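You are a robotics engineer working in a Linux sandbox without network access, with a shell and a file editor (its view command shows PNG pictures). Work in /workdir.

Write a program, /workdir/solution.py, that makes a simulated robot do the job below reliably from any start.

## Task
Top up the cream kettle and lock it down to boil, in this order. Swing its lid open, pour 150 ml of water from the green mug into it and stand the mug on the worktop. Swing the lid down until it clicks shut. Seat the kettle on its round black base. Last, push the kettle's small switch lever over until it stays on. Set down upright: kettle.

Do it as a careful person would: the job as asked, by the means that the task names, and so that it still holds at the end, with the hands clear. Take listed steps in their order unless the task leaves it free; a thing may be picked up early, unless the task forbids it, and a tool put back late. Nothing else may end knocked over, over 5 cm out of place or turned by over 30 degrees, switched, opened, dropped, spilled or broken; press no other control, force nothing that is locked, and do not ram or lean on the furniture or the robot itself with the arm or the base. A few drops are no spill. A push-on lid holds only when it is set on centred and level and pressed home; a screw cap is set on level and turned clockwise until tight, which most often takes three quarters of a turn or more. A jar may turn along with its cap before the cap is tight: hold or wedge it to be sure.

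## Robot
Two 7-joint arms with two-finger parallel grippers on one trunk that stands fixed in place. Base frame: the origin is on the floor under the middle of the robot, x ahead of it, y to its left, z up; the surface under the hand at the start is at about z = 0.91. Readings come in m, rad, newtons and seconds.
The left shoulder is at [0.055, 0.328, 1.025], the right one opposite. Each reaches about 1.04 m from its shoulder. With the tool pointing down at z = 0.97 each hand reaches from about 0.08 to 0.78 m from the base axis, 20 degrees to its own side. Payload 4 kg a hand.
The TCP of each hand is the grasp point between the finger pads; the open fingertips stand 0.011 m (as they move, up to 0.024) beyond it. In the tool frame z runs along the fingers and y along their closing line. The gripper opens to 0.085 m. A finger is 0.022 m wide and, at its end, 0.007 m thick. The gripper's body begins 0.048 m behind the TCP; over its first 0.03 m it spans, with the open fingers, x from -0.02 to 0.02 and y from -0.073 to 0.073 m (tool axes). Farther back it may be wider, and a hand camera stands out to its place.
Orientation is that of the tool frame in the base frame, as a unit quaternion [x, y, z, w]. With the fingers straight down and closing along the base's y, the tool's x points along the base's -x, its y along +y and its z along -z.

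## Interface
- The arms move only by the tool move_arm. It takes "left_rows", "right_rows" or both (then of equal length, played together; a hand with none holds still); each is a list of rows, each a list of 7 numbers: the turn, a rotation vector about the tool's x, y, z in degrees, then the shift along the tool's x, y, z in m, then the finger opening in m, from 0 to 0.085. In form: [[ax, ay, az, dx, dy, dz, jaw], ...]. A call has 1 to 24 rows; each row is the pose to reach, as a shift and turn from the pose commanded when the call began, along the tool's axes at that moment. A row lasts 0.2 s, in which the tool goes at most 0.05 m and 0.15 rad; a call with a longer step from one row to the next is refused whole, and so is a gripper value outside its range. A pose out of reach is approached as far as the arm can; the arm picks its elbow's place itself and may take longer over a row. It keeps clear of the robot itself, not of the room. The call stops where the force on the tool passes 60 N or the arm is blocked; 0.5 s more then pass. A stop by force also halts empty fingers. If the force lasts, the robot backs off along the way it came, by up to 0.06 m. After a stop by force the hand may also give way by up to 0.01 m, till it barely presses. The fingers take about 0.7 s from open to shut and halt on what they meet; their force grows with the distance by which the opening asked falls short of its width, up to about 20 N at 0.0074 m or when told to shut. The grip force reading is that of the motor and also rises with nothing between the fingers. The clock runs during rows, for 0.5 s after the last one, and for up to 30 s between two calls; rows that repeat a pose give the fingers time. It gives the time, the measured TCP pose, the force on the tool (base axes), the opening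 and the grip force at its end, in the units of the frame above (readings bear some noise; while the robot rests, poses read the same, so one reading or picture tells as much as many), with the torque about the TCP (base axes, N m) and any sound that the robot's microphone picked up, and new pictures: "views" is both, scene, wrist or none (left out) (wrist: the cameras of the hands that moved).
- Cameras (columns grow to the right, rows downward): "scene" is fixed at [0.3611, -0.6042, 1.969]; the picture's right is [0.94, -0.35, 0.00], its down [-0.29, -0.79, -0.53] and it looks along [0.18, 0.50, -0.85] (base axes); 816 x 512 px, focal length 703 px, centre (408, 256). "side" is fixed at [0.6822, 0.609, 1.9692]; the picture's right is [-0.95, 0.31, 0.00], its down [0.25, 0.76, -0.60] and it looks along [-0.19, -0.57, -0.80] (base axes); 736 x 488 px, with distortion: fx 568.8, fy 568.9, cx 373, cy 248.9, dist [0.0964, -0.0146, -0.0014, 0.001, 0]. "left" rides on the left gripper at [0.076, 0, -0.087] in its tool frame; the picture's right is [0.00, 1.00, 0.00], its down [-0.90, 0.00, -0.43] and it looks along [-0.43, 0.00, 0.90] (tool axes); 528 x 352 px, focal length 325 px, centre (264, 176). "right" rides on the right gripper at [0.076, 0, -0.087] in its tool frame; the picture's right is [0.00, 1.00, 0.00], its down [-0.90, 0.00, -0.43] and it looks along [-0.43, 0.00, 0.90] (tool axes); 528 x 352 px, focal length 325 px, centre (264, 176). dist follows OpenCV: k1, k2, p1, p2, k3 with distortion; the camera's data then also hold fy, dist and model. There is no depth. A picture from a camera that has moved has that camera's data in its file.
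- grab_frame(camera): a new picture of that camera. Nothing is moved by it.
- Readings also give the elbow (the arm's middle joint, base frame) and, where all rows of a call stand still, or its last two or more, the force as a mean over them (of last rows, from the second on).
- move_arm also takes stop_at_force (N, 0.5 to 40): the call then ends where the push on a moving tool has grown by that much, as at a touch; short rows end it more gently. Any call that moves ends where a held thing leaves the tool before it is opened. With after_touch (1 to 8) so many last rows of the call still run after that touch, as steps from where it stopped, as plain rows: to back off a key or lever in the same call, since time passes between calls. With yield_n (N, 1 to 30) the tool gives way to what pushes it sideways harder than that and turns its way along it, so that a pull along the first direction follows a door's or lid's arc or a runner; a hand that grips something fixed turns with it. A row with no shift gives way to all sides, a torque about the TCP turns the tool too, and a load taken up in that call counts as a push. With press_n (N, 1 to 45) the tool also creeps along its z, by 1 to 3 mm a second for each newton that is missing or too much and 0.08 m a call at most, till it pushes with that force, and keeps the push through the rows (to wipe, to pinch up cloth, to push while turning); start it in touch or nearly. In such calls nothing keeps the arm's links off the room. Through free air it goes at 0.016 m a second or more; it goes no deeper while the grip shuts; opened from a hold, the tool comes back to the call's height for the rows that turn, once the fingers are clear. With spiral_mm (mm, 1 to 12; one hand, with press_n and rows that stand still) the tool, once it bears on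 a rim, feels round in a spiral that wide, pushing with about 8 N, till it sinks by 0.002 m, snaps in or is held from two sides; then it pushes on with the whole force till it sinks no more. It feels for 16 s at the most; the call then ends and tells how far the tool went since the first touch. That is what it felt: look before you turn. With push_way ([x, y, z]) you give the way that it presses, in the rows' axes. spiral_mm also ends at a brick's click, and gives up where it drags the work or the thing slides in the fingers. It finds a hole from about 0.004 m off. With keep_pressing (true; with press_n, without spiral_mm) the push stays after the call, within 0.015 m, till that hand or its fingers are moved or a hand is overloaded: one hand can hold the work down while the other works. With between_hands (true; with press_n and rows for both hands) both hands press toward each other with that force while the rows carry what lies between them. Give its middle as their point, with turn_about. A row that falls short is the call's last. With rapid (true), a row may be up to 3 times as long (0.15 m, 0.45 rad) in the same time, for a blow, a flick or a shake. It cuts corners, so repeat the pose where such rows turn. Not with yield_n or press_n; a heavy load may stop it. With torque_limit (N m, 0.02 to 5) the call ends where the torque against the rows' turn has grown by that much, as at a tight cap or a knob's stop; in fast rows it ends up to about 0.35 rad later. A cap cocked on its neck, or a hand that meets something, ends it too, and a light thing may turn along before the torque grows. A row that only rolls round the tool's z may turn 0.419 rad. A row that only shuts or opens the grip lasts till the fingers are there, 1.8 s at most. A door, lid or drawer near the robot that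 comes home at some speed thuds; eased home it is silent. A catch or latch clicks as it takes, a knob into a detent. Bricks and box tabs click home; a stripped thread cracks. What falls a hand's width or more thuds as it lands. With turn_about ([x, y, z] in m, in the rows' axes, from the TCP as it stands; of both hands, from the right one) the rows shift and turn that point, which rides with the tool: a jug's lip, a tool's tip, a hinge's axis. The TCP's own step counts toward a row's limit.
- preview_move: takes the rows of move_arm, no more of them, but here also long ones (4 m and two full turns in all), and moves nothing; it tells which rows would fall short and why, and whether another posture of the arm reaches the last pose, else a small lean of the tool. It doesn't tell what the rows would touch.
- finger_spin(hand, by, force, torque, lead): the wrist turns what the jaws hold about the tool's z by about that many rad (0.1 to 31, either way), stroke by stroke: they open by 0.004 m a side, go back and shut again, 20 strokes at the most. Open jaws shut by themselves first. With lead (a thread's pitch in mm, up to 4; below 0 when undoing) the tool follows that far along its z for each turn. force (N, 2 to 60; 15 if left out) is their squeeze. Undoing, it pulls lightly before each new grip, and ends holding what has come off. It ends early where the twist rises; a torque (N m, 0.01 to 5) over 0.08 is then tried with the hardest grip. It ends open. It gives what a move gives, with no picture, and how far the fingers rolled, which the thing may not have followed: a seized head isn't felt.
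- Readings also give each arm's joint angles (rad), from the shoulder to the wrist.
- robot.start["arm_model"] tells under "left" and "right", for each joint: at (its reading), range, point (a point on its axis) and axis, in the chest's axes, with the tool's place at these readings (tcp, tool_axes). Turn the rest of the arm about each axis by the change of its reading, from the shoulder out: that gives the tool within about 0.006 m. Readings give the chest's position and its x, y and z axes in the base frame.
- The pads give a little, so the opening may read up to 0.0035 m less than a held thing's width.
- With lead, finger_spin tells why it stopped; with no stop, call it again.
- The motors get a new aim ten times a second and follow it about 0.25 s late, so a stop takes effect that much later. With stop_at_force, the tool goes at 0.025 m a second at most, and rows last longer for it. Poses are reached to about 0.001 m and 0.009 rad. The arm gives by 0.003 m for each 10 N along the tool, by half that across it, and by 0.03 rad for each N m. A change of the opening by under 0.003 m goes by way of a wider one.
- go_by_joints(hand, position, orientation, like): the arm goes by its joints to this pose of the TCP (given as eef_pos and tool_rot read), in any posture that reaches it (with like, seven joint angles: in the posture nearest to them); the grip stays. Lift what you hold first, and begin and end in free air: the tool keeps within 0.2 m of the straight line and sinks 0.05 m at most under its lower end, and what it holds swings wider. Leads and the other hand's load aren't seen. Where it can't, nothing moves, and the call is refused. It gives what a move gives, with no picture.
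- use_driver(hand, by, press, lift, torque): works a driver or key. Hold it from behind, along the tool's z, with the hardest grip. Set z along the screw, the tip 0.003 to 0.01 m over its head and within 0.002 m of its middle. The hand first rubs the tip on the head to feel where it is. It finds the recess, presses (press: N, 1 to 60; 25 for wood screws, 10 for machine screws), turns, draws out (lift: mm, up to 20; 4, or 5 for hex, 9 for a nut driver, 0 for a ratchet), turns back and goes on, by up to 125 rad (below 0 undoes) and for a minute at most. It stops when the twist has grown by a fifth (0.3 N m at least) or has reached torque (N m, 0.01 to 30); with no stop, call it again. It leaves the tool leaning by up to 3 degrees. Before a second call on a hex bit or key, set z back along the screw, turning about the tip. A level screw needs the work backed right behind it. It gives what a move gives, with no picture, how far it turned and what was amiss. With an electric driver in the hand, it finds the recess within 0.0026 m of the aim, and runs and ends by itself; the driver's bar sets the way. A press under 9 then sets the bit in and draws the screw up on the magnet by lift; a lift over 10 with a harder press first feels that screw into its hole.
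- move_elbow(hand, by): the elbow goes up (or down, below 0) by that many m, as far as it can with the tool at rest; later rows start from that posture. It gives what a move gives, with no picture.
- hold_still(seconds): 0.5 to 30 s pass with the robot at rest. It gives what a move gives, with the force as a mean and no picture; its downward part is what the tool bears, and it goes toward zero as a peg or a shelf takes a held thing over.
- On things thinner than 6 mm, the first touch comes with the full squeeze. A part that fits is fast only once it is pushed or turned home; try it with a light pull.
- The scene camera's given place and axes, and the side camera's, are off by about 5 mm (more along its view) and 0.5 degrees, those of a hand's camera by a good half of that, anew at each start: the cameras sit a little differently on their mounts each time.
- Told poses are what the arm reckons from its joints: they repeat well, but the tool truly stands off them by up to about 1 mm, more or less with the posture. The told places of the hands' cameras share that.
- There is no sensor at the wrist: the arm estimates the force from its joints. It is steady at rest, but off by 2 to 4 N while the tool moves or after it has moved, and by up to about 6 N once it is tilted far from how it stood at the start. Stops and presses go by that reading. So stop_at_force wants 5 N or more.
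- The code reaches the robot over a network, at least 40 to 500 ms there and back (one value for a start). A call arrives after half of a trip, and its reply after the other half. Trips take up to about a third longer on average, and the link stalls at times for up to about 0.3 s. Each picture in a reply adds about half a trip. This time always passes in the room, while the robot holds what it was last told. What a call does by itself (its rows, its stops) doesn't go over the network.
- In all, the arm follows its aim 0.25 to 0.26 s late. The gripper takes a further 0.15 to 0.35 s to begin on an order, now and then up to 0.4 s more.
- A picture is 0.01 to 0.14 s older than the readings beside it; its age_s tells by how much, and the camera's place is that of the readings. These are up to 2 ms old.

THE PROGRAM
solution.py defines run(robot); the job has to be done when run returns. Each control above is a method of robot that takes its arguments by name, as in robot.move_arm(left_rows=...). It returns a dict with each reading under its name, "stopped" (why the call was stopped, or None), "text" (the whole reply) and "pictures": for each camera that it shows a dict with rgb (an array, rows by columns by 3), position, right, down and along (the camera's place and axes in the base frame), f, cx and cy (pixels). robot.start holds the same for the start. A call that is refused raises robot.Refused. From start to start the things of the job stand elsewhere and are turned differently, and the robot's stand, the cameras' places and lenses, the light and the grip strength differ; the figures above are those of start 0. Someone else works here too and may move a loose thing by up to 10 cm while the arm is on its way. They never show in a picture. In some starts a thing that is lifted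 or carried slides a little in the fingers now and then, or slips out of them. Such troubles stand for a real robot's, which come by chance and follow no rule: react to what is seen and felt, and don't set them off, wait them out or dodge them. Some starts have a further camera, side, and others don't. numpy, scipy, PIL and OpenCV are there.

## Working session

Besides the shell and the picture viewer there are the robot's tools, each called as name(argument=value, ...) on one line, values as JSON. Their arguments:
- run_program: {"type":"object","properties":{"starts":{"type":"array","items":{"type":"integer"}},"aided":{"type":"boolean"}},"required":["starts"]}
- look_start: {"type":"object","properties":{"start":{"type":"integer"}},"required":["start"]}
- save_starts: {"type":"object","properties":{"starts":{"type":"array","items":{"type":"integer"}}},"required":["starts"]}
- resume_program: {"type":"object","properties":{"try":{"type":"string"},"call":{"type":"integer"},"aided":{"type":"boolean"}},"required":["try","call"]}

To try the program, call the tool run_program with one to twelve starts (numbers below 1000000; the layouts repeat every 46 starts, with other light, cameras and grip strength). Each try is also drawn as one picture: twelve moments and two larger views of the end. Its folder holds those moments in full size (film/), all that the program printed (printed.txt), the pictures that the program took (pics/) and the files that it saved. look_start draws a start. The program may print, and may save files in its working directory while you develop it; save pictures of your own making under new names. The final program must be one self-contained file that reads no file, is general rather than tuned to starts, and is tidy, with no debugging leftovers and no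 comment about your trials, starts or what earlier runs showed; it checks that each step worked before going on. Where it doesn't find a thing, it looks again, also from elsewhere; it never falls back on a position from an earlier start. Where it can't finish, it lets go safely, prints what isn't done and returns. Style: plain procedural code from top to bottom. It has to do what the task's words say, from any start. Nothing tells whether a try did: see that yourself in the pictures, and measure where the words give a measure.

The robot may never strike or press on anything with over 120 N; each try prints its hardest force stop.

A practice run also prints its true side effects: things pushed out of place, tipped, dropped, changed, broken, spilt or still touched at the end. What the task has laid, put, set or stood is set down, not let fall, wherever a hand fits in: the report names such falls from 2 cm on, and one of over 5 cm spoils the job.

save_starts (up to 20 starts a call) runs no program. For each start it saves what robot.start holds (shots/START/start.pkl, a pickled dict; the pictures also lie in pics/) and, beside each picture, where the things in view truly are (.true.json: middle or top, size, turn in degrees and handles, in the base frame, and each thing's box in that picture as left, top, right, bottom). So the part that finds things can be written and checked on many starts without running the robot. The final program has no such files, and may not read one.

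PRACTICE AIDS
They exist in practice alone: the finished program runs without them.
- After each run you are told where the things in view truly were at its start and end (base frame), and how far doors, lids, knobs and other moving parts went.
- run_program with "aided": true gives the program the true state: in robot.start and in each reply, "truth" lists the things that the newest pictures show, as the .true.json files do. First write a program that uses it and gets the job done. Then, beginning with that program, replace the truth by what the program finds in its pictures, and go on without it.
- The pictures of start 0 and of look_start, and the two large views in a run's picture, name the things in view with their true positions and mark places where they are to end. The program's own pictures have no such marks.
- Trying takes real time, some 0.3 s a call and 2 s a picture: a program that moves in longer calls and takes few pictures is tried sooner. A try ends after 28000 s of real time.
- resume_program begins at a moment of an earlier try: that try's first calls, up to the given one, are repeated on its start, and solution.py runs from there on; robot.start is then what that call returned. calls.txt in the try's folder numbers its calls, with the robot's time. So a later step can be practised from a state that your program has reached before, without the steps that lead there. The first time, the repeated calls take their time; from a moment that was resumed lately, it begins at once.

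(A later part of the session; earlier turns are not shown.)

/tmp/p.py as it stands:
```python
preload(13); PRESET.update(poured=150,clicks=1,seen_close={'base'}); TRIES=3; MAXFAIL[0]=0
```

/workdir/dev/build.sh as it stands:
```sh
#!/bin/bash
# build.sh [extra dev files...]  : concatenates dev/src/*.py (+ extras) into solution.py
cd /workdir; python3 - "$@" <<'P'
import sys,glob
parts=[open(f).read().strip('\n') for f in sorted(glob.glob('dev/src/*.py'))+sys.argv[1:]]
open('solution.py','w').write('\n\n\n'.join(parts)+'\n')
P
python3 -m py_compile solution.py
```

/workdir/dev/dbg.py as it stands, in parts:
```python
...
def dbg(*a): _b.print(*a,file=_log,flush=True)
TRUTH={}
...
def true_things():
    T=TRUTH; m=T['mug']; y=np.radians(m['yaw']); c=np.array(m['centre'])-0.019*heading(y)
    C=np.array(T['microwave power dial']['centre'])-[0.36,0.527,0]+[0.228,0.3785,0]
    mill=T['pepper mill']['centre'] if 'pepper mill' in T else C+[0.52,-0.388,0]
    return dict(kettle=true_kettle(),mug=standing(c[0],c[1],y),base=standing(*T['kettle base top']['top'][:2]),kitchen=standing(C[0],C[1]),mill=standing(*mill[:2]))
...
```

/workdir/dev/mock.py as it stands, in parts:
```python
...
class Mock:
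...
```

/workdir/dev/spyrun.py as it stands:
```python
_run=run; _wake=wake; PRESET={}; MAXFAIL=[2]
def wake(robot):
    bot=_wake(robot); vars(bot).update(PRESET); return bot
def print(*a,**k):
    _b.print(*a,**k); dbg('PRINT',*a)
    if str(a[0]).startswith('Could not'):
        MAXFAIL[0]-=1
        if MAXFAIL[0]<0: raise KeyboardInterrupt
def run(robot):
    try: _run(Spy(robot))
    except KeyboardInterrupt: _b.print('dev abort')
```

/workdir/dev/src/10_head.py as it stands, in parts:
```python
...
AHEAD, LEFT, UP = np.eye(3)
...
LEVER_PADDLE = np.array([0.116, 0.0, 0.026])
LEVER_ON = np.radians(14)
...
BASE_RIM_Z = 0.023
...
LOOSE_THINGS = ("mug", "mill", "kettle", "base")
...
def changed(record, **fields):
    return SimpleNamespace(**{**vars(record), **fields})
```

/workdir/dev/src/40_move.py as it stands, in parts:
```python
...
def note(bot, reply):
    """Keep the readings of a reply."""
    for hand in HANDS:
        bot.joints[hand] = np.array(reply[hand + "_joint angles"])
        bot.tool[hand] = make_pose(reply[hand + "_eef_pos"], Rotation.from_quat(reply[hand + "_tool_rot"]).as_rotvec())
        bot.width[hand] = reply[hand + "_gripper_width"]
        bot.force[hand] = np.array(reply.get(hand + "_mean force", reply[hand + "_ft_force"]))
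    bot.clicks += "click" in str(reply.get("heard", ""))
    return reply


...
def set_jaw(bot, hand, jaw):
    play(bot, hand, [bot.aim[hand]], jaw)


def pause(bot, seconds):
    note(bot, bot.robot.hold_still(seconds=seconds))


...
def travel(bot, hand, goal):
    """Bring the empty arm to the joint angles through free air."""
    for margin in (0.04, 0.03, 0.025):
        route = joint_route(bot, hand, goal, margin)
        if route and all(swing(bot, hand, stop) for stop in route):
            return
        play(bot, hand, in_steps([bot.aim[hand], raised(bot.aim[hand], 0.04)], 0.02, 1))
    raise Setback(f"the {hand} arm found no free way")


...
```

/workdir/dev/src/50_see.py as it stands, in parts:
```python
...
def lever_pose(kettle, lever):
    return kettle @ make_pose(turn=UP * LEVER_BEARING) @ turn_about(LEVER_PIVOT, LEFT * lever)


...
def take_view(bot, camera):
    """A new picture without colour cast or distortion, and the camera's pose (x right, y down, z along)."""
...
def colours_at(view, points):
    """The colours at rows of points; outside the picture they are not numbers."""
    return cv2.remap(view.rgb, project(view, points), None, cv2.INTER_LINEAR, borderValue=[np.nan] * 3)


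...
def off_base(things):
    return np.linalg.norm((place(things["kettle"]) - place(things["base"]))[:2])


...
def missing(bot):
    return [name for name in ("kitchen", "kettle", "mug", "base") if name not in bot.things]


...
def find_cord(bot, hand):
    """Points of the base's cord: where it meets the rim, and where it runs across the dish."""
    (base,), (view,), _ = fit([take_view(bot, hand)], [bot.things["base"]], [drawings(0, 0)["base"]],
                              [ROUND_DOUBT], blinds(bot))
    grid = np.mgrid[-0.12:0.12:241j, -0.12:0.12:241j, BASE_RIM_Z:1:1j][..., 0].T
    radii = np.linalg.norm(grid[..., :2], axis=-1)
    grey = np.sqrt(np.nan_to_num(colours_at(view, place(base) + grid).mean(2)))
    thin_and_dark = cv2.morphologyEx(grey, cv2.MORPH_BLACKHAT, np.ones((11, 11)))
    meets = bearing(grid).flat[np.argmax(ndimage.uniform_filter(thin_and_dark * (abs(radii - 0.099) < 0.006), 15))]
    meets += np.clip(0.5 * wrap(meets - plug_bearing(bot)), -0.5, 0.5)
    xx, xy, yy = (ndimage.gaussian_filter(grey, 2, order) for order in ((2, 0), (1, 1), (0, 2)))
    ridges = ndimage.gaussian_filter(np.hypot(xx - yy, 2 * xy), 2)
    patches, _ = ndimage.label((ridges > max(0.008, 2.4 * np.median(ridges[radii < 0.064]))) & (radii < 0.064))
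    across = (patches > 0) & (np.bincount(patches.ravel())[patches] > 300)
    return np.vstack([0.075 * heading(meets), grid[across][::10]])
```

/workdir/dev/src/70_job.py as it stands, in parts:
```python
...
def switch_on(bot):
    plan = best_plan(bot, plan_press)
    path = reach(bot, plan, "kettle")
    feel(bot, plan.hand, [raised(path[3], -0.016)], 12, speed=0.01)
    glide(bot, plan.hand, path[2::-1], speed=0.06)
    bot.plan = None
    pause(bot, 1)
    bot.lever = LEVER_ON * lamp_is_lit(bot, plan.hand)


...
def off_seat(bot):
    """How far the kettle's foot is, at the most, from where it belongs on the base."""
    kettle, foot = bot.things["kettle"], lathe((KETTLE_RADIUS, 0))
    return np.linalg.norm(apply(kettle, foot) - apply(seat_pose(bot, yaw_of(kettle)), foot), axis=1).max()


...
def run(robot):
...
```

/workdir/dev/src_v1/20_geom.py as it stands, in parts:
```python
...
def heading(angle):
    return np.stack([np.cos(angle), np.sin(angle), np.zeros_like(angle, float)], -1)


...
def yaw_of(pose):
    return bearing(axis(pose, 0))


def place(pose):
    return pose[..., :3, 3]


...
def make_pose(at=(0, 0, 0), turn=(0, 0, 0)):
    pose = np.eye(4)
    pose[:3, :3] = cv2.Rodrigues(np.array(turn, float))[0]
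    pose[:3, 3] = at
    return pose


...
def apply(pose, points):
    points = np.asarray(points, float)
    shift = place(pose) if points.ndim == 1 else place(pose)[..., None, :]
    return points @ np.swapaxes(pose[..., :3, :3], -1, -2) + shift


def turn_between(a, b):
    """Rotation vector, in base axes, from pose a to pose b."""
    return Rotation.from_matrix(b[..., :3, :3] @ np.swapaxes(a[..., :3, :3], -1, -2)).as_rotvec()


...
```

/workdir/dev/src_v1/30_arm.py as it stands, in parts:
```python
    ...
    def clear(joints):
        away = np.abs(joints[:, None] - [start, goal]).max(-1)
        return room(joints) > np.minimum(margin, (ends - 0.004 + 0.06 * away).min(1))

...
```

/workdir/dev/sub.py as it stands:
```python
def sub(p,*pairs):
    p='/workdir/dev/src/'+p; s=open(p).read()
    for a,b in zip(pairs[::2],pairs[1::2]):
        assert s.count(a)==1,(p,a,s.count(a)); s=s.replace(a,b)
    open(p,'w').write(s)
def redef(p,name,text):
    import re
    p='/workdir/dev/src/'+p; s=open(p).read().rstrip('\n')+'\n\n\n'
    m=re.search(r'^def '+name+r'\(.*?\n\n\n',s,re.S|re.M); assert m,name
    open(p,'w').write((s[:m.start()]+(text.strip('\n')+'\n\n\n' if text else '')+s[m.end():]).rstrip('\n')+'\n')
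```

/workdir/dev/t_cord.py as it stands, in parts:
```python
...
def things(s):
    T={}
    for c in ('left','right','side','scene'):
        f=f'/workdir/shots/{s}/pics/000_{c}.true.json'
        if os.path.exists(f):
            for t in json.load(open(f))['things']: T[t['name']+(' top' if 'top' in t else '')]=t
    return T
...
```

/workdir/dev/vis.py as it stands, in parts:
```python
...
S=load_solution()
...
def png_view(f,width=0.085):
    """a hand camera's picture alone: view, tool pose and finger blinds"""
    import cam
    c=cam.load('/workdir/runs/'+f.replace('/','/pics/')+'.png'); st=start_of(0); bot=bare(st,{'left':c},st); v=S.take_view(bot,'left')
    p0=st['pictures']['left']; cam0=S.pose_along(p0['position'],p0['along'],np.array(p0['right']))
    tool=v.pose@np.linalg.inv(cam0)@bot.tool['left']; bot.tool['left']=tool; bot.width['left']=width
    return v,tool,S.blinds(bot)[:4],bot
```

View /workdir/view/a.png

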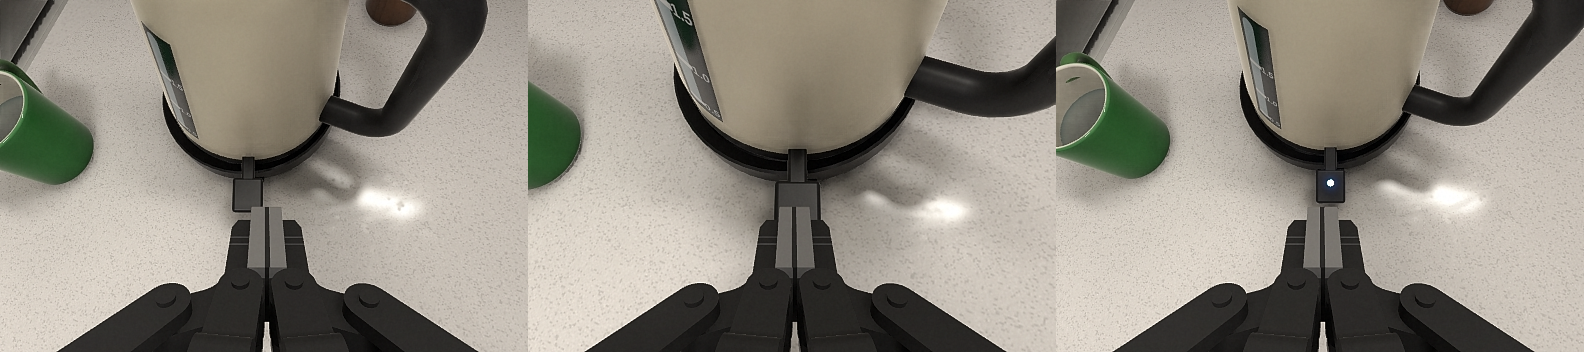

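```bash
cd /workdir/dev; python3 - <<'EOF'
from sub import *
redef('50_see.py','lamp_is_lit','''
def flat_grid(reach):
    """A level square of points, a millimetre apart."""
    x, y = np.mgrid[-reach:reach + 1, -reach:reach + 1] / 1000
    return np.stack([x, y, 0 * x], -1)


def lamp_is_lit(bot, hand):
    """Whether the hand's camera shows a bright dot on the lever's paddle, with dark all round it."""
    paddle = apply(lever_pose(bot.things["kettle"], LEVER_ON), LEVER_PADDLE + flat_grid(20))
    blue = np.nan_to_num(colours_at(take_view(bot, hand), paddle)[..., 2])
    ring = np.abs(np.linalg.norm(flat_grid(7), axis=-1) - 0.0065) < 0.0007
    return (blue > 1.5 * ndimage.maximum_filter(blue, footprint=ring, mode="constant", cval=255) + 30).any()
''')
sub('50_see.py','''    grid = np.mgrid[-0.12:0.12:241j, -0.12:0.12:241j, BASE_RIM_Z:1:1j][..., 0].T
    radii = np.linalg.norm(grid[..., :2], axis=-1)
    grey = np.sqrt(np.nan_to_num(colours_at(view, place(base) + grid).mean(2)))
''','''    grid = flat_grid(120)
    radii = np.linalg.norm(grid, axis=-1)
    grey = np.sqrt(np.nan_to_num(colours_at(view, place(base) + BASE_RIM_Z * UP + grid).mean(2)))
''')
sub('40_move.py','''for stop in route):
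            return
''','''for stop in route):
            pause(bot, 0.6)
            return
''')
sub('70_job.py','''    bot.plan = None
    pause(bot, 1)
''','''    bot.plan = None
    set_jaw(bot, plan.hand, 0.045)
''')
EOF
./build.sh dev/dbg.py; cat > t_l.py <<'EOF'
from vis import *
for n in (193,195,199):
    v,tool,hid,bot=png_view(f'018_start13/{n}_right')
    for d in ([0,0,0],[0.004,0.004,-0.004],[-0.004,0.004,0.004]):
        K=S.make_pose(np.array([0.6471,-0.0026,0.9338])+d,Rotation.from_euler('ZYX',[-101.3,6,-1.8],degrees=True).as_rotvec()); bot.things['kettle']=K
        paddle=S.apply(S.lever_pose(K,S.LEVER_ON),S.LEVER_PADDLE+S.flat_grid(20)); blue=S.colours_at(v,paddle)[...,2]
        ring=np.abs(np.linalg.norm(S.flat_grid(7),axis=-1)-0.0065)<0.0007; sc=blue-1.5*S.ndimage.maximum_filter(blue,footprint=ring,mode='constant',cval=255)
        print(n,S.lamp_is_lit(bot,'left'),sc.max().round(),np.array(np.unravel_index(sc.argmax(),sc.shape))-20)
EOF
python3 t_l.py
cat > t_job.py <<'EOF'
# dry run of the whole job on the kinematic mock, with an ideal world
from t_plan import *
def dry(s):
    S.TRUTH.clear(); m=Mock(S,s); W=dict(water=200,lid=0,lever=0); acts=[]
    def observe(bot,**c):
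        if not bot.things: bot.things=S.true_things()
        return {**bot.things,**c}
    def tip(bot,*a): S._tip(bot,*a); W['water']=50
    def swing(bot,a): S._swing(bot,a); bot.clicks=a<0
    def begin(bot,plan,name): acts.append(f"{sys._getframe(1).f_code.co_name.replace('reach',sys._getframe(2).f_code.co_name)[:5]}:{getattr(plan,'hand','-')[0]}{plan.cost:.1f}"); S._begin(bot,plan,name)
    def note(bot,r):
        S._note(bot,r)
        for h in S.HANDS: bot.force[h]=np.array([0,0,-300*r[h+'_eef_pos'][2]])
        return r
    S.observe,S.check_hold,S.gauge,S.tip_mug,S.swing_lid,S.note,S.begin=observe,lambda *a:0,lambda b,h,g:(g,W['water']),tip,swing,note,begin
    S.lamp_is_lit=lambda *a:True; S.find_cord=lambda bot,h:0.075*S.heading(np.array([0.6]))
    S.MAXFAIL[0]=1; t=time.time(); print(s,end=' '); S.run(m); print('   sim',round(m.t),'cpu',round(time.time()-t),*acts,flush=True)
S._tip,S._swing,S._note,S._begin=S.tip_mug,S.swing_lid,S.note,S.begin
for s in map(int,sys.argv[1:]): dry(s)
EOF
./build.sh dev/dbg.py dev/spyrun.py; export OMP_NUM_THREADS=1 OPENBLAS_NUM_THREADS=1; (python3 t_job.py $(seq 0 2 35) > /tmp/a.txt 2>&1 & python3 t_job.py $(seq 1 2 35) > /tmp/b.txt 2>&1; wait); cat /tmp/a.txt /tmp/b.txt | sed -z 's/Done, with 150 ml poured.\n//g'
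```

```text
193 False -37.0 [-9  1]
193 False -37.0 [-12   5]
193 False -37.0 [0 4]
195 False -37.0 [-13  -2]
195 False -34.0 [-12  -1]
195 False -51.0 [2 4]
199 True 163.0 [-8  3]
199 True 161.0 [-4  5]
199 True 161.0 [-10   8]
Still running in the background as job /tmp/bash_jobs.1000/c43c9854cd4a (pid 6556).
```

```bash
cat /tmp/a.txt /tmp/b.txt | sed -z 's/Done, with 150 ml poured.\n//g'; ps aux --sort=-%cpu | head -4
```

```text
0    sim 209 cpu 60 take_:l8.1 slide:r1.2 swing:r0.9 take_:r3.8 swing:r1.0 look_:l0.3 carry:l3.5 switc:r0.7
2    sim 214 cpu 87 slide:r3.8 slide:r1.8 swing:r1.0 take_:r3.6 swing:r0.9 look_:l0.3 carry:l3.8 switc:r0.6
4    sim 258 cpu 173 take_:l8.6 slide:r3.8 slide:r1.2 swing:r1.0 take_:r3.2 swing:r1.1 slide:r4.2 look_:l0.3 carry:r3.9 switc:r0.6
6    sim 224 cpu 56 take_:l7.7 slide:l3.2 slide:r2.6 swing:r1.0 take_:r3.6 swing:r0.9 look_:l0.3 carry:l2.7 switc:r0.6
8    sim 229 cpu 59 take_:l8.0 slide:r3.1 slide:r2.3 swing:r1.0 take_:r3.6 swing:r0.9 look_:l0.3 carry:l3.1 switc:r0.6
10    sim 216 cpu 36 slide:l3.6 slide:r2.0 swing:r1.0 take_:r4.1 swing:r0.9 look_:l0.3 carry:l2.1 switc:r0.6
12    sim 219 cpu 66 swing:r1.1 take_:r3.3 swing:r1.0 slide:r7.0 take_:l8.0 look_:l0.3 carry:l7.5 switc:l0.6
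14    sim 218 cpu 80 take_:l8.0 slide:r1.4 swing:r1.0 take_:r3.5 swing:r0.9 look_:l0.3 carry:l3.9 switc:r0.6
16    sim 256 cpu 125 take_:r8.3 slide:r3.4 swing:r1.2 take_:r3.1 swing:r1.1 take_:l4.3 look_:r0.3 carry:l4.0 switc:r0.6
18    sim 248 cpu 105 slide:r2.8 swing:r1.2 take_:l3.7 swing:r1.4 slide:r7.1 take_:l7.1 look_:l0.3 carry:l5.5 switc:r0.6
20    sim 217 cpu 42 take_:r7.9 slide:r2.3 swing:r1.0 take_:r3.6 swing:r1.0 look_:l0.3 carry:l3.3 switc:r0.8
22    sim 227 cpu 58 slide:r3.3 slide:r2.1 swing:r1.0 take_:r3.8 swing:r0.9 take_:r2.6 look_:l0.3 carry:l2.2 switc:r0.6
24    sim 213 cpu 30 take_:l7.5 slide:r2.3 swing:r1.0 take_:r3.6 swing:r0.9 look_:l0.3 carry:l2.5 switc:r0.6
26    sim 244 cpu 115 take_:r8.1 slide:l3.7 slide:r2.0 swing:r1.1 take_:r3.6 swing:r1.1 look_:r0.3 carry:l3.9 switc:r1.1
28    sim 236 cpu 50 take_:r7.7 slide:r3.9 slide:r1.8 swing:r1.0 take_:r3.6 swing:r0.9 look_:l0.3 carry:l3.0 switc:r0.6
30    sim 213 cpu 38 take_:r7.8 swing:r1.1 take_:r3.6 swing:r1.2 slide:r3.0 look_:l0.2 carry:r2.9 switc:r0.8
1    sim 230 cpu 110 take_:r8.2 slide:r2.9 swing:r1.2 take_:r3.2 swing:r1.0 slide:r4.1 look_:l0.3 carry:l4.1 switc:r0.6
3    sim 241 cpu 32 take_:l7.3 swing:r1.0 take_:r3.3 swing:r1.0 slide:r5.1 take_:r4.4 look_:l0.3 carry:l4.2 switc:r0.7
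5    sim 169 cpu 11 swing:r0.6 take_:l3.9 swing:r0.5 look_:r0.3 carry:r3.6 switc:r0.7
7    sim 196 cpu 18 take_:l7.0 swing:r0.7 take_:r3.3 swing:r0.7 slide:r2.6 look_:l0.3 carry:l2.7 switc:r0.6
9    sim 202 cpu 46 take_:l7.8 slide:r1.1 swing:r1.0 take_:r3.6 swing:r0.9 look_:l0.3 carry:l3.5 switc:r0.6
11    sim 215 cpu 40 slide:r3.5 slide:r1.9 swing:r1.1 take_:l3.4 swing:r1.0 look_:r0.3 carry:l3.6 switc:r0.6
13    sim 226 cpu 28 take_:r7.4 swing:r1.0 take_:r3.4 swing:r1.0 slide:r3.1 look_:l0.3 carry:l2.7 switc:r0.7
15    sim 208 cpu 119 slide:r4.0 slide:r2.6 swing:r1.0 take_:r3.7 swing:r1.0 look_:l0.3 carry:l4.4 switc:r0.6
17    sim 206 cpu 46 take_:l7.8 slide:r1.9 swing:r1.0 take_:r3.4 swing:r0.9 look_:l0.3 carry:l3.7 switc:r0.6
19    sim 275 cpu 199 take_:l8.2 slide:r3.8 slide:r1.9 swing:r1.0 take_:r3.2 swing:r1.1 slide:r5.7 take_:r4.8 look_:l0.3 carry:l4.6 switc:r0.7
21    sim 195 cpu 28 slide:r2.6 swing:r0.9 take_:r4.3 swing:r1.0 look_:r0.3 carry:l2.4 switc:r0.6
23    sim 243 cpu 39 take_:l7.6 slide:r3.6 slide:r2.1 swing:r1.0 take_:r3.6 swing:r0.9 look_:r0.3 carry:l2.5 switc:r0.6
25    sim 229 cpu 41 take_:r6.9 swing:r1.0 take_:r3.0 swing:r1.0 slide:r12.3 take_:l11.7 look_:l0.3 carry:l11.2 switc:l0.6
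27    sim 208 cpu 42 take_:r7.5 slide:r1.5 swing:r1.0 take_:r3.6 swing:r0.9 look_:l0.3 carry:l2.7 switc:r0.6
29    sim 226 cpu 35 take_:l7.7 slide:r2.4 swing:r1.0 take_:r3.6 swing:r0.9 look_:l0.3 carry:l2.9 switc:r0.7
31    sim 258 cpu 106 take_:l8.4 slide:r3.0 swing:r1.0 take_:r3.2 swing:r1.1 slide:r4.3 take_:r4.4 look_:l0.3 carry:l3.2 switc:l0.6
33    sim 276 cpu 131 take_:l8.3 slide:r1.3 swing:r1.1 take_:r3.1 swing:r1.0 slide:r4.3 take_:l5.2 take_:r3.6 look_:l0.3 carry:l3.4 switc:r0.6
35    sim 225 cpu 37 take_:r7.6 slide:r3.6 slide:r2.4 swing:r1.0 take_:r3.7 swing:r0.9 look_:l0.3 carry:l2.3 switc:r0.6
USER       PID %CPU %MEM    VSZ   RSS TTY      STAT START   TIME COMMAND
root      6045  0.4  0.0      0     0 ?        I    18:38   0:09 [kdamond.0]
```

```bash
cd /workdir/dev; cat > watch.py <<'EOF'
# ---- development only: log what the vision finds against the truth
_observe,_gauge,_lamp,_note_cord,_steer,_begin=observe,gauge,lamp_is_lit,note_cord,steer_kettle,begin
def _e(a,b):
    d=(place(a)-place(b))*1000; r=np.degrees(turn_between(b,a)); return d,r
def observe(bot,**c):
    t=_time.process_time(); seen=_observe(bot,**c); out=[]
    try: T=true_things()
    except KeyError: T={}
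    for n,p in {**bot.things,**seen}.items():
        if n in T and not (n=='mug' and c.keys()&{'mug'}):
            d,r=_e(p,T[n]); out.append(f"{n[:3]} {d[0]:.0f},{d[1]:.0f}"+(f",{d[2]:.0f} t{np.hypot(*r[:2]):.1f}" if n=='kettle' and abs(d[2])+np.hypot(*r[:2])>0.15 else '')+(f" y{r[2]:.1f}" if n in('kettle','mug') else ''))
        elif n not in T: out.append(f"{n[:3]} {place(p)[0]:.3f},{place(p)[1]:.3f}"+(f" y{np.degrees(yaw_of(p)):.0f}" if n in('kettle','mug') else ''))
    if not missing(bot) and off_base(bot.things)<0.1: out.append(f"OFFSEAT {off_seat(bot)*1000:.1f}"+(f" true {off_seat(changed(bot,things=T))*1000:.1f}" if T else ''))
    dbg('    SEE',' | '.join(out),'lid',round(np.degrees(bot.lid)),TRUTH.get('kettle lid',{}).get('now'),*(['MISSING',*[n for n in('kitchen',*LOOSE_THINGS) if n not in {**bot.things,**seen} or n in c and n not in seen]] if len(bot.things)<5 or c.keys()-seen.keys() else []),f'{_time.process_time()-t:.1f}s')
    return seen
def gauge(bot,hand,mug):
    m,w=_gauge(bot,hand,mug); d,r=_e(m,mug); dbg('    GAUGE',f'{w:.1f} ml',d.round(1),r.round(1)); return m,w
def lamp_is_lit(bot,hand):
    r=_lamp(bot,hand); dbg('    LAMP',r); return r
def note_cord(bot,cord):
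    _note_cord(bot,cord); dbg('    CORD',len(cord),bot.landing)
def steer_kettle(*a):
    r=_steer(*a); dbg('    STEER',round(r*1000,1),TRUTH.get('kettle base top',{}).get('top')); return r
def begin(bot,plan,name):
    dbg('BEGIN',_sys._getframe(1).f_code.co_name.replace('reach',_sys._getframe(2).f_code.co_name),getattr(plan,'hand','-'),round(plan.cost,1)); _begin(bot,plan,name)
EOF
echo 'MAXFAIL[0]=4' > /tmp/p.py; sleep 100; ./build.sh dev/dbg.py dev/spyrun.py dev/watch.py /tmp/p.py; tail -4 /tmp/a.txt
```

```text
32 Done, with 150 ml poured.
   sim 273 cpu 170 take_:r8.2 slide:r2.9 slide:r1.9 swing:r1.1 take_:r3.1 swing:r1.0 slide:r4.5 take_:r4.3 look_:l0.3 carry:l4.1 switc:r0.6
34 Done, with 150 ml poured.
   sim 209 cpu 19 take_:r6.8 swing:r0.8 take_:r3.1 swing:r1.0 slide:r3.6 look_:l0.3 carry:l3.1 switc:r0.6
```

run_program(starts=[5,3,10,2], aided=true)

```text
start 5: the program ran to its end; ended at 279 s after 192 calls; force stops 0; side effects: none; picture: runs/022_start5/film.png
truly, at the start (base frame, m): kettle lid middle [0.557, -0.23, 1.109], turned to -0.0 degrees (shut 0.0, open 82.0); mug middle [0.605, 0.014, 0.957], turned -23.0 degrees; kettle middle [0.533, -0.244, 1.008], turned -149.0 degrees; left kitchen unit worktop top [0.588, -0.047, 0.91], turned -90.0 degrees; kettle base top [0.497, 0.208, 0.927], turned 80.0 degrees; kettle switch middle [0.463, -0.174, 0.932], turned to -0.0 degrees (shut 0.0, open 14.0); microwave power dial middle [0.41, 0.477, 1.044], turned to 180.0 degrees (shut 0.0, open 180.0); microwave timer dial middle [0.41, 0.477, 0.947], turned to 0.0 degrees (shut 0.0, open 300.0); kettle base middle [0.497, 0.208, 0.921], turned -100.0 degrees; microwave door middle [0.438, 0.706, 0.991], turned to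 0.0 degrees (shut 0.0, open 100.0)
truly, at the end (base frame, m): kettle lid middle [0.5, 0.204, 1.125], turned to -0.0 degrees (shut 0.0, open 82.0); mug middle [0.606, 0.014, 0.957], turned -27.0 degrees; kettle middle [0.504, 0.176, 1.024], turned -80.0 degrees; left kitchen unit worktop top [0.588, -0.047, 0.91], turned -90.0 degrees; kettle switch middle [0.414, 0.137, 0.939], turned to 14.0 degrees (shut 0.0, open 14.0); microwave power dial middle [0.41, 0.477, 1.044], turned to 180.0 degrees (shut 0.0, open 180.0); microwave timer dial middle [0.41, 0.477, 0.947], turned to 0.0 degrees (shut 0.0, open 300.0); microwave door middle [0.438, 0.706, 0.991], turned to 0.0 degrees (shut 0.0, open 100.0)
truly, parts that move: kettle lid turns from 0 (shut) to 82 (open) degrees: -0 at the start, -0 to 82 on the way, -0 at the end; kettle switch turns from 0 (shut) to 14 (open) degrees: -0 at the start, -0 to 14 on the way, 14 at the end; microwave power dial turns from 0 (shut) to 180 (open) degrees: 180 at the start, 180 to 180 on the way, 180 at the end; microwave timer dial turns from 0 (shut) to 300 (open) degrees: 0 at the start, 0 to 0 on the way, 0 at the end; microwave door turns from 0 (shut) to 100 (open) degrees: 0 at the start, 0 to 0 on the way, 0 at the end
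Done, with 157 ml poured.

start 3: the program ran to its end; ended at 518 s after 334 calls; force stops 0; side effects: none; picture: runs/022_start3/film.png
truly, at the start (base frame, m): kettle lid middle [0.493, -0.143, 1.109], turned to -0.0 degrees (shut 0.0, open 82.0); mug middle [0.489, 0.111, 0.957], turned 154.0 degrees; kettle middle [0.494, -0.171, 1.008], turned -86.0 degrees; left kitchen unit worktop top [0.688, -0.047, 0.91], turned -90.0 degrees; kettle base top [0.856, 0.246, 0.927], turned -178.0 degrees; kettle switch middle [0.4, -0.202, 0.932], turned to -0.0 degrees (shut 0.0, open 14.0); microwave power dial middle [0.51, 0.477, 1.044], turned to 180.0 degrees (shut 0.0, open 180.0); microwave timer dial middle [0.51, 0.477, 0.947], turned to 0.0 degrees (shut 0.0, open 300.0); microwave door middle [0.538, 0.706, 0.991], turned to 0.0 degrees (shut 0.0, open 100.0)
truly, at the end (base frame, m): kettle lid middle [0.911, 0.272, 1.125], turned to -0.0 degrees (shut 0.0, open 82.0); mug middle [0.544, 0.245, 0.957], turned 44.0 degrees; kettle middle [0.912, 0.243, 1.024], turned -87.0 degrees; left kitchen unit worktop top [0.688, -0.047, 0.91], turned -90.0 degrees; kettle switch middle [0.818, 0.215, 0.939], turned to 14.0 degrees (shut 0.0, open 14.0); microwave power dial middle [0.51, 0.477, 1.044], turned to 180.0 degrees (shut 0.0, open 180.0); microwave timer dial middle [0.51, 0.477, 0.947], turned to 0.0 degrees (shut 0.0, open 300.0)
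truly, parts that move: kettle lid turns from 0 (shut) to 82 (open) degrees: -0 at the start, -0 to 82 on the way, -0 at the end; kettle switch turns from 0 (shut) to 14 (open) degrees: -0 at the start, -0 to 14 on the way, 14 at the end; microwave power dial turns from 0 (shut) to 180 (open) degrees: 180 at the start, 180 to 180 on the way, 180 at the end; microwave timer dial turns from 0 (shut) to 300 (open) degrees: 0 at the start, 0 to 0 on the way, 0 at the end; microwave door turns from 0 (shut) to 100 (open) degrees: 0 at the start, 0 to 0 on the way, 0 at the end
Done, with 159 ml poured.

start 10: the program ran to its end; ended at 515 s after 243 calls; force stops 0; side effects: none; picture: runs/022_start10/film.png
truly, at the start (base frame, m): kettle lid middle [0.61, -0.1, 1.109], turned to -0.0 degrees (shut 0.0, open 82.0); mug middle [0.438, 0.195, 0.957], turned 55.0 degrees; kettle middle [0.619, -0.073, 1.008], turned 74.0 degrees; left kitchen unit worktop top [0.638, 0.003, 0.91], turned -90.0 degrees; kettle base top [0.695, 0.26, 0.927], turned -43.0 degrees; kettle switch middle [0.718, -0.077, 0.932], turned to -0.0 degrees (shut 0.0, open 14.0); microwave power dial middle [0.46, 0.527, 1.044], turned to 180.0 degrees (shut 0.0, open 180.0); microwave timer dial middle [0.46, 0.527, 0.947], turned to 0.0 degrees (shut 0.0, open 300.0); kettle base middle [0.695, 0.26, 0.921], turned 137.0 degrees
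truly, at the end (base frame, m): kettle lid middle [0.697, 0.258, 1.125], turned to -0.0 degrees (shut 0.0, open 82.0); mug middle [0.438, 0.195, 0.957], turned 56.0 degrees; kettle middle [0.711, 0.234, 1.024], turned -60.0 degrees; left kitchen unit worktop top [0.638, 0.003, 0.91], turned -90.0 degrees; kettle switch middle [0.639, 0.166, 0.938], turned to 14.0 degrees (shut 0.0, open 14.0); microwave power dial middle [0.46, 0.527, 1.044], turned to 180.0 degrees (shut 0.0, open 180.0); microwave timer dial middle [0.46, 0.527, 0.947], turned to 0.0 degrees (shut 0.0, open 300.0)
truly, parts that move: kettle lid turns from 0 (shut) to 82 (open) degrees: -0 at the start, -0 to 82 on the way, -0 at the end; kettle switch turns from 0 (shut) to 14 (open) degrees: -0 at the start, -0 to 14 on the way, 14 at the end; microwave power dial turns from 0 (shut) to 180 (open) degrees: 180 at the start, 180 to 180 on the way, 180 at the end; microwave timer dial turns from 0 (shut) to 300 (open) degrees: 0 at the start, 0 to 0 on the way, 0 at the end; microwave door turns from 0 (shut) to 100 (open) degrees: 0 at the start, 0 to 0 on the way, 0 at the end
Done, with 157 ml poured.

start 2: the program ran to its end; ended at 774 s after 563 calls; force stops 0; side effects: kettle base cord was pushed out of place; picture: runs/022_start2/film.png
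truly, at the start (base frame, m): kettle lid middle [0.77, -0.38, 1.109], turned to -0.0 degrees (shut 0.0, open 82.0); mug middle [0.524, 0.213, 0.957], turned 46.0 degrees; kettle middle [0.786, -0.356, 1.008], turned 58.0 degrees; left kitchen unit worktop top [0.638, -0.097, 0.91], turned -90.0 degrees; kettle base top [0.772, 0.141, 0.927], turned -132.0 degrees; kettle switch middle [0.88, -0.387, 0.932], turned to -0.0 degrees (shut 0.0, open 14.0); microwave power dial middle [0.46, 0.427, 1.044], turned to 180.0 degrees (shut 0.0, open 180.0); microwave timer dial middle [0.46, 0.427, 0.947], turned to 0.0 degrees (shut 0.0, open 300.0); microwave door middle [0.488, 0.656, 0.991], turned to 0.0 degrees (shut 0.0, open 100.0)
truly, at the end (base frame, m): kettle lid middle [0.705, 0.02, 1.128], turned to -0.0 degrees (shut 0.0, open 82.0); mug middle [0.525, 0.217, 0.957], turned 51.0 degrees; kettle middle [0.691, -0.009, 1.028], turned -118.0 degrees; left kitchen unit worktop top [0.638, -0.097, 0.91], turned -90.0 degrees; kettle switch middle [0.596, 0.012, 0.942], turned to 14.0 degrees (shut 0.0, open 14.0); microwave power dial middle [0.46, 0.427, 1.044], turned to 180.0 degrees (shut 0.0, open 180.0); microwave timer dial middle [0.46, 0.427, 0.947], turned to 0.0 degrees (shut 0.0, open 300.0); microwave door middle [0.488, 0.656, 0.991], turned to 0.0 degrees (shut 0.0, open 100.0)
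truly, parts that move: kettle lid turns from 0 (shut) to 82 (open) degrees: -0 at the start, -0 to 82 on the way, -0 at the end; kettle switch turns from 0 (shut) to 14 (open) degrees: -0 at the start, -0 to 14 on the way, 14 at the end; microwave power dial turns from 0 (shut) to 180 (open) degrees: 180 at the start, 180 to 180 on the way, 180 at the end; microwave timer dial turns from 0 (shut) to 300 (open) degrees: 0 at the start, 0 to 0 on the way, 0 at the end; microwave door turns from 0 (shut) to 100 (open) degrees: 0 at the start, 0 to 0 on the way, 0 at the end
Done, with 158 ml poured.
```

```bash
cd /workdir/dev; cat > ev.sh <<'EOF'
#!/bin/bash
# ev.sh run : events only
grep -E "^(BEGIN|PRINT|    (SEE|GAUGE|LAMP|CORD|STEER)|  REFUSED)|heard|stopped" /workdir/runs/$1/log.txt | sed -e 's/ q \[[^]]*\]//; s/ T \[[^]]*\]//; s/; the commanded pose is now the measured one//; s/: the force on the tool changed by as much as was asked/ touch/' | tr -s ' ' | cut -c1-${2:-200}
EOF
chmod +x ev.sh; ./ev.sh 022_start3
```

```text
 SEE kit 3,0 | mug -1,-3 y0.6 | mil 0,-5 | ket 0,-4 y-0.1 | bas 2,-3 lid 0 -0.0 4.7s
BEGIN take_mug left 7.2
 SEE kit 3,0 | mug -0,-2 y-0.2 | mil 1,-2 | ket 1,-2 y0.1 | bas 2,-1 lid 0 -0.0 0.3s
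 SEE kit 3,0 | mug -0,-2 y0.1 | mil 1,-2 | ket 1,-2 y0.1 | bas 3,-1 lid 0 -0.0 0.3s
 GAUGE 198.6 ml [ 2.6 -3.3 -8.5] [ 0. -1. -0.]
 GAUGE 197.7 ml [ 1.1 0.1 -0.2] [-0. -0.1 -0. ]
 #32 66.1 (222) mo feel<stand_mug l [0.5327, 0.179, 0.9846] F [0.3, -0.2, -2.5] w 0.0789 36.4 stopped in row 6 (left hand) touch; the commanded pose now lies on the row's line, as far along as the too
 SEE kit 3,0 | mug 2,-2 y-1.6 | mil 0,-4 | ket 0,-4 y-0.1 | bas 2,-3 lid 0 -0.0 0.3s
BEGIN swing_lid right 1.0
 SEE kit 3,0 | mug 2,-1 y-1.8 | mil 1,-4 | ket 0,-4 y-0.1 | bas 2,-3 lid 0 -0.0 0.3s
 SEE kit 3,0 | mug 3,-1 y-1.6 | mil 2,-3 | ket 2,-3 y-0.1 | bas 3,-2 lid 0 -0.0 0.3s
 SEE kit 3,0 | mug 2,-1 y-1.5 | mil 1,-4 | ket 0,-3 y-0.3 | bas 2,-3 lid 82 82.0 0.2s
BEGIN take_mug right 3.2
 SEE kit 3,0 | mug -0,-3 y-2.0 | mil -1,-7 | ket -1,-6 y-0.2 | bas 0,-5 lid 82 82.0 0.2s
 SEE kit 3,0 | mug -0,-3 y-2.2 | mil -1,-6 | ket -1,-6 y-0.2 | bas 0,-5 lid 82 82.0 0.2s
 GAUGE 200.5 ml [ 1.3 -1.3 2.7] [ 0.1 -0.3 0. ]
 GAUGE 194.9 ml [0.2 0.1 0.1] [ 0.1 -0.1 -0. ]
 SEE kit 3,0 | mil -2,-5 | ket -2,-5 y-0.1 | bas -1,-4 lid 82 82.0 0.2s
 GAUGE 195.8 ml [-0.9 0.8 -0.6] [ 0.3 -0.1 -0. ]
 SEE kit 3,0 | mil -3,-5 | ket -4,-3 y-0.2 | bas -2,-4 lid 82 82.0 0.2s
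 GAUGE 41.9 ml [ 0.9 -0.7 -3.1] [-0.5 -0.6 0. ]
 GAUGE 50.0 ml [ 0.6 0.2 -0.1] [ 0.2 0.2 -0. ]
 SEE kit 3,0 | mug 1,-1 y-1.2 | mil 0,-4 | ket -0,-3 y-0.1 | bas 2,-3 lid 82 81.9 0.3s
BEGIN swing_lid right 1.0
 SEE kit 3,0 | mug 3,-1 y-0.8 | mil 1,-3 | ket 1,-2 y-0.3 | bas 3,-2 lid 82 81.9 0.3s
 SEE kit 3,0 | mug 3,-1 y-0.9 | mil 2,-3 | ket 2,-2 y-0.5 | bas 3,-2 lid 82 81.9 0.3s
 #135 244.8 (1035) mo feel<swing_lid r [0.4912, -0.1373, 1.1484] F [-3.5, -0.4, 8.3] w 0.0238 36.7 heard: click
 SEE kit 3,0 | mug 1,-2 y-1.3 | mil 0,-4 | ket 0,-4 y0.0 | bas 2,-3 lid 0 -0.0 0.3s
BEGIN slide_kettle right 5.2
 SEE kit 3,0 | mug 1,1 y-1.5 | mil 1,-2 | ket 0,-1 y0.0 | bas 2,-1 lid 0 -0.0 0.3s
 SEE kit 3,0 | mug 1,1 y-1.4 | mil 1,-1 | ket 1,-1 y-0.1 | bas 2,-0 lid 0 -0.0 0.3s
 SEE kit 3,0 | mug 2,-1 y-1.4 | mil 2,-4 | ket 1,-4 y0.0 | bas 3,-3 lid 0 -0.0 0.3s
BEGIN take_mug right 4.6
 SEE kit 3,0 | mug 2,-2 y-1.1 | mil 2,-5 | ket 1,-5 y-0.1 | bas 3,-4 lid 0 -0.0 0.3s
 SEE kit 3,0 | mug 3,-2 y-1.5 | mil 2,-5 | ket 2,-5 y-0.1 | bas 3,-4 lid 0 -0.0 0.3s
 GAUGE 45.9 ml [2.3 1.2 3. ] [0.8 0.3 0. ]
 GAUGE 45.2 ml [ 0.7 1.7 -0. ] [ 1.1 -0.4 -0. ]
 #187 330.9 (1317) mo feel<stand_mug r [0.5318, 0.2314, 0.9852] F [-0.5, 1.3, -1.5] w 0.0792 36.7 stopped in row 6 (right hand) touch; the commanded pose now lies on the row's line, as far along as th
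 SEE kit 3,0 | mug 2,-2 y-1.7 | mil 2,-4 | ket 1,-4 y0.0 | bas 3,-3 lid 0 -0.0 0.3s
BEGIN look_at_cord left 0.3
 SEE kit 3,0 | mug 4,-0 y-1.7 | mil 3,-3 | ket 2,-3 y0.0 | bas 4,-2 lid 0 -0.0 0.3s
 CORD 195 [-0.0537 -0.031 0. ]
 SEE kit 3,0 | mug 2,-1 y-1.8 | mil 2,-3 | ket 1,-4 y-0.0 | bas 3,-3 lid 0 -0.0 0.3s
BEGIN carry_kettle left 4.5
 SEE kit 3,0 | mug 5,3 y-1.8 | mil 5,0 | ket 4,0 y-0.1 | bas 6,2 lid 0 -0.0 0.3s
 SEE kit 3,0 | mug 5,4 y-1.9 | mil 5,1 | ket 4,1 y-0.0 | bas 7,2 lid 0 -0.0 0.3s
 SEE kit 3,0 | mug 4,4 y-2.0 | mil 5,1 | ket 6,1,-2 t0.7 y-0.1 | bas 5,3 lid 0 -0.0 0.3s
 SEE kit 3,0 | mug 4,4 y-2.5 | mil 4,1 | ket 6,1,-2 t0.9 y0.1 | bas 5,1 lid 0 -0.0 0.3s
 STEER 51.6 [0.856, 0.246, 0.927]
 SEE kit 3,0 | mug 3,2 y-1.7 | mil 3,0 | ket 6,1,-3 t0.8 y0.1 | bas 3,1 lid 0 -0.0 0.3s
 STEER 62.6 [0.878, 0.258, 0.927]
 SEE kit 3,0 | mug 3,2 y-2.3 | mil 3,-0 | ket 5,1,-3 t0.7 y0.0 | bas 3,-1 lid 0 -0.0 0.3s
 STEER 23.8 [0.878, 0.258, 0.927]
 SEE kit 3,0 | mug 3,2 y-2.5 | mil 3,-1 | ket 5,0,-3 t0.6 y0.0 | bas 17,7 lid 0 -0.0 0.3s
 STEER 15.9 [0.878, 0.258, 0.927]
 SEE kit 3,0 | mug 3,2 y-2.4 | mil 3,-1 | ket 5,0,-3 t0.6 y-0.1 | bas 27,11 lid 0 -0.0 0.3s
 STEER 11.8 [0.878, 0.258, 0.927]
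 SEE kit 3,0 | mug 1,-1 y-1.7 | mil 1,-3 | ket 1,-2,-1 t1.0 y0.3 | bas 33,10 | OFFSEAT 7.6 true 26.5 lid 0 -0.0 0.3s
 CORD 196 [-0.0267 -0.0733 0. ]
BEGIN carry_kettle left 5.6
 SEE kit 3,0 | mug 5,4 y-2.8 | mil 4,-0 | ket 7,2,-0 t1.1 y-0.1 | bas 37,14 | OFFSEAT 6.5 true 26.5 lid 0 -0.0 0.3s
 SEE kit 3,0 | mug 6,5 y-2.1 | mil 5,1 | ket 8,3,-0 t1.2 y-0.1 | bas 39,15 | OFFSEAT 6.3 true 26.5 lid 0 -0.0 0.3s
 SEE kit 3,0 | mug 4,3 y-2.3 | mil 5,1 | ket 5,0,-3 t0.3 y0.2 | bas 5,0 | OFFSEAT 7.0 true 70.8 lid 0 -0.0 0.3s
 SEE kit 3,0 | mug 4,2 y-1.8 | mil 4,1 | ket 5,-0,-3 t0.7 y0.2 | bas 3,1 | OFFSEAT 7.6 true 113.3 lid 0 -0.0 0.3s
 STEER 49.1 [0.91, 0.276, 0.927]
 SEE kit 3,0 | mug 3,-0 y-1.0 | mil 3,1 | ket 4,0,-2 t0.9 y0.8 | bas 2,1 | OFFSEAT 7.1 true 79.5 lid 0 -0.0 0.3s
 STEER 75.8 [0.91, 0.277, 0.927]
 SEE kit 3,0 | mug 3,2 y-2.1 | mil 4,1 | ket 5,-1,-3 t0.7 y0.7 | bas 3,1 | OFFSEAT 7.8 true 25.2 lid 0 -0.0 0.3s
 STEER 3.5 [0.91, 0.277, 0.927]
 SEE kit 3,0 | mug 1,-1 y-1.8 | mil 1,-3 | ket 2,-2,-1 t0.6 y-0.2 | bas 2,-0 | OFFSEAT 4.9 true 2.2 lid 0 -0.0 0.3s
BEGIN switch_on left 0.7
 SEE kit 3,0 | mug 3,-0 y-2.0 | mil 3,-2 | ket 2,-2,-0 t0.6 y0.1 | bas 4,1 | OFFSEAT 5.1 true 2.2 lid 0 -0.0 0.3s
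 SEE kit 3,0 | mug 2,1 y-2.0 | mil 1,-3 | ket 1,-3,1 t0.4 y-0.1 | bas 4,1 | OFFSEAT 7.3 true 2.2 lid 0 -0.0 0.3s
 #329 506.7 (1998) mo feel<switch_on l [0.8078, 0.2075, 0.9657] F [-0.9, -0.7, 3.4] w 0.0 27.9 heard: click
 LAMP True
PRINT Done, with 159 ml poured.
```

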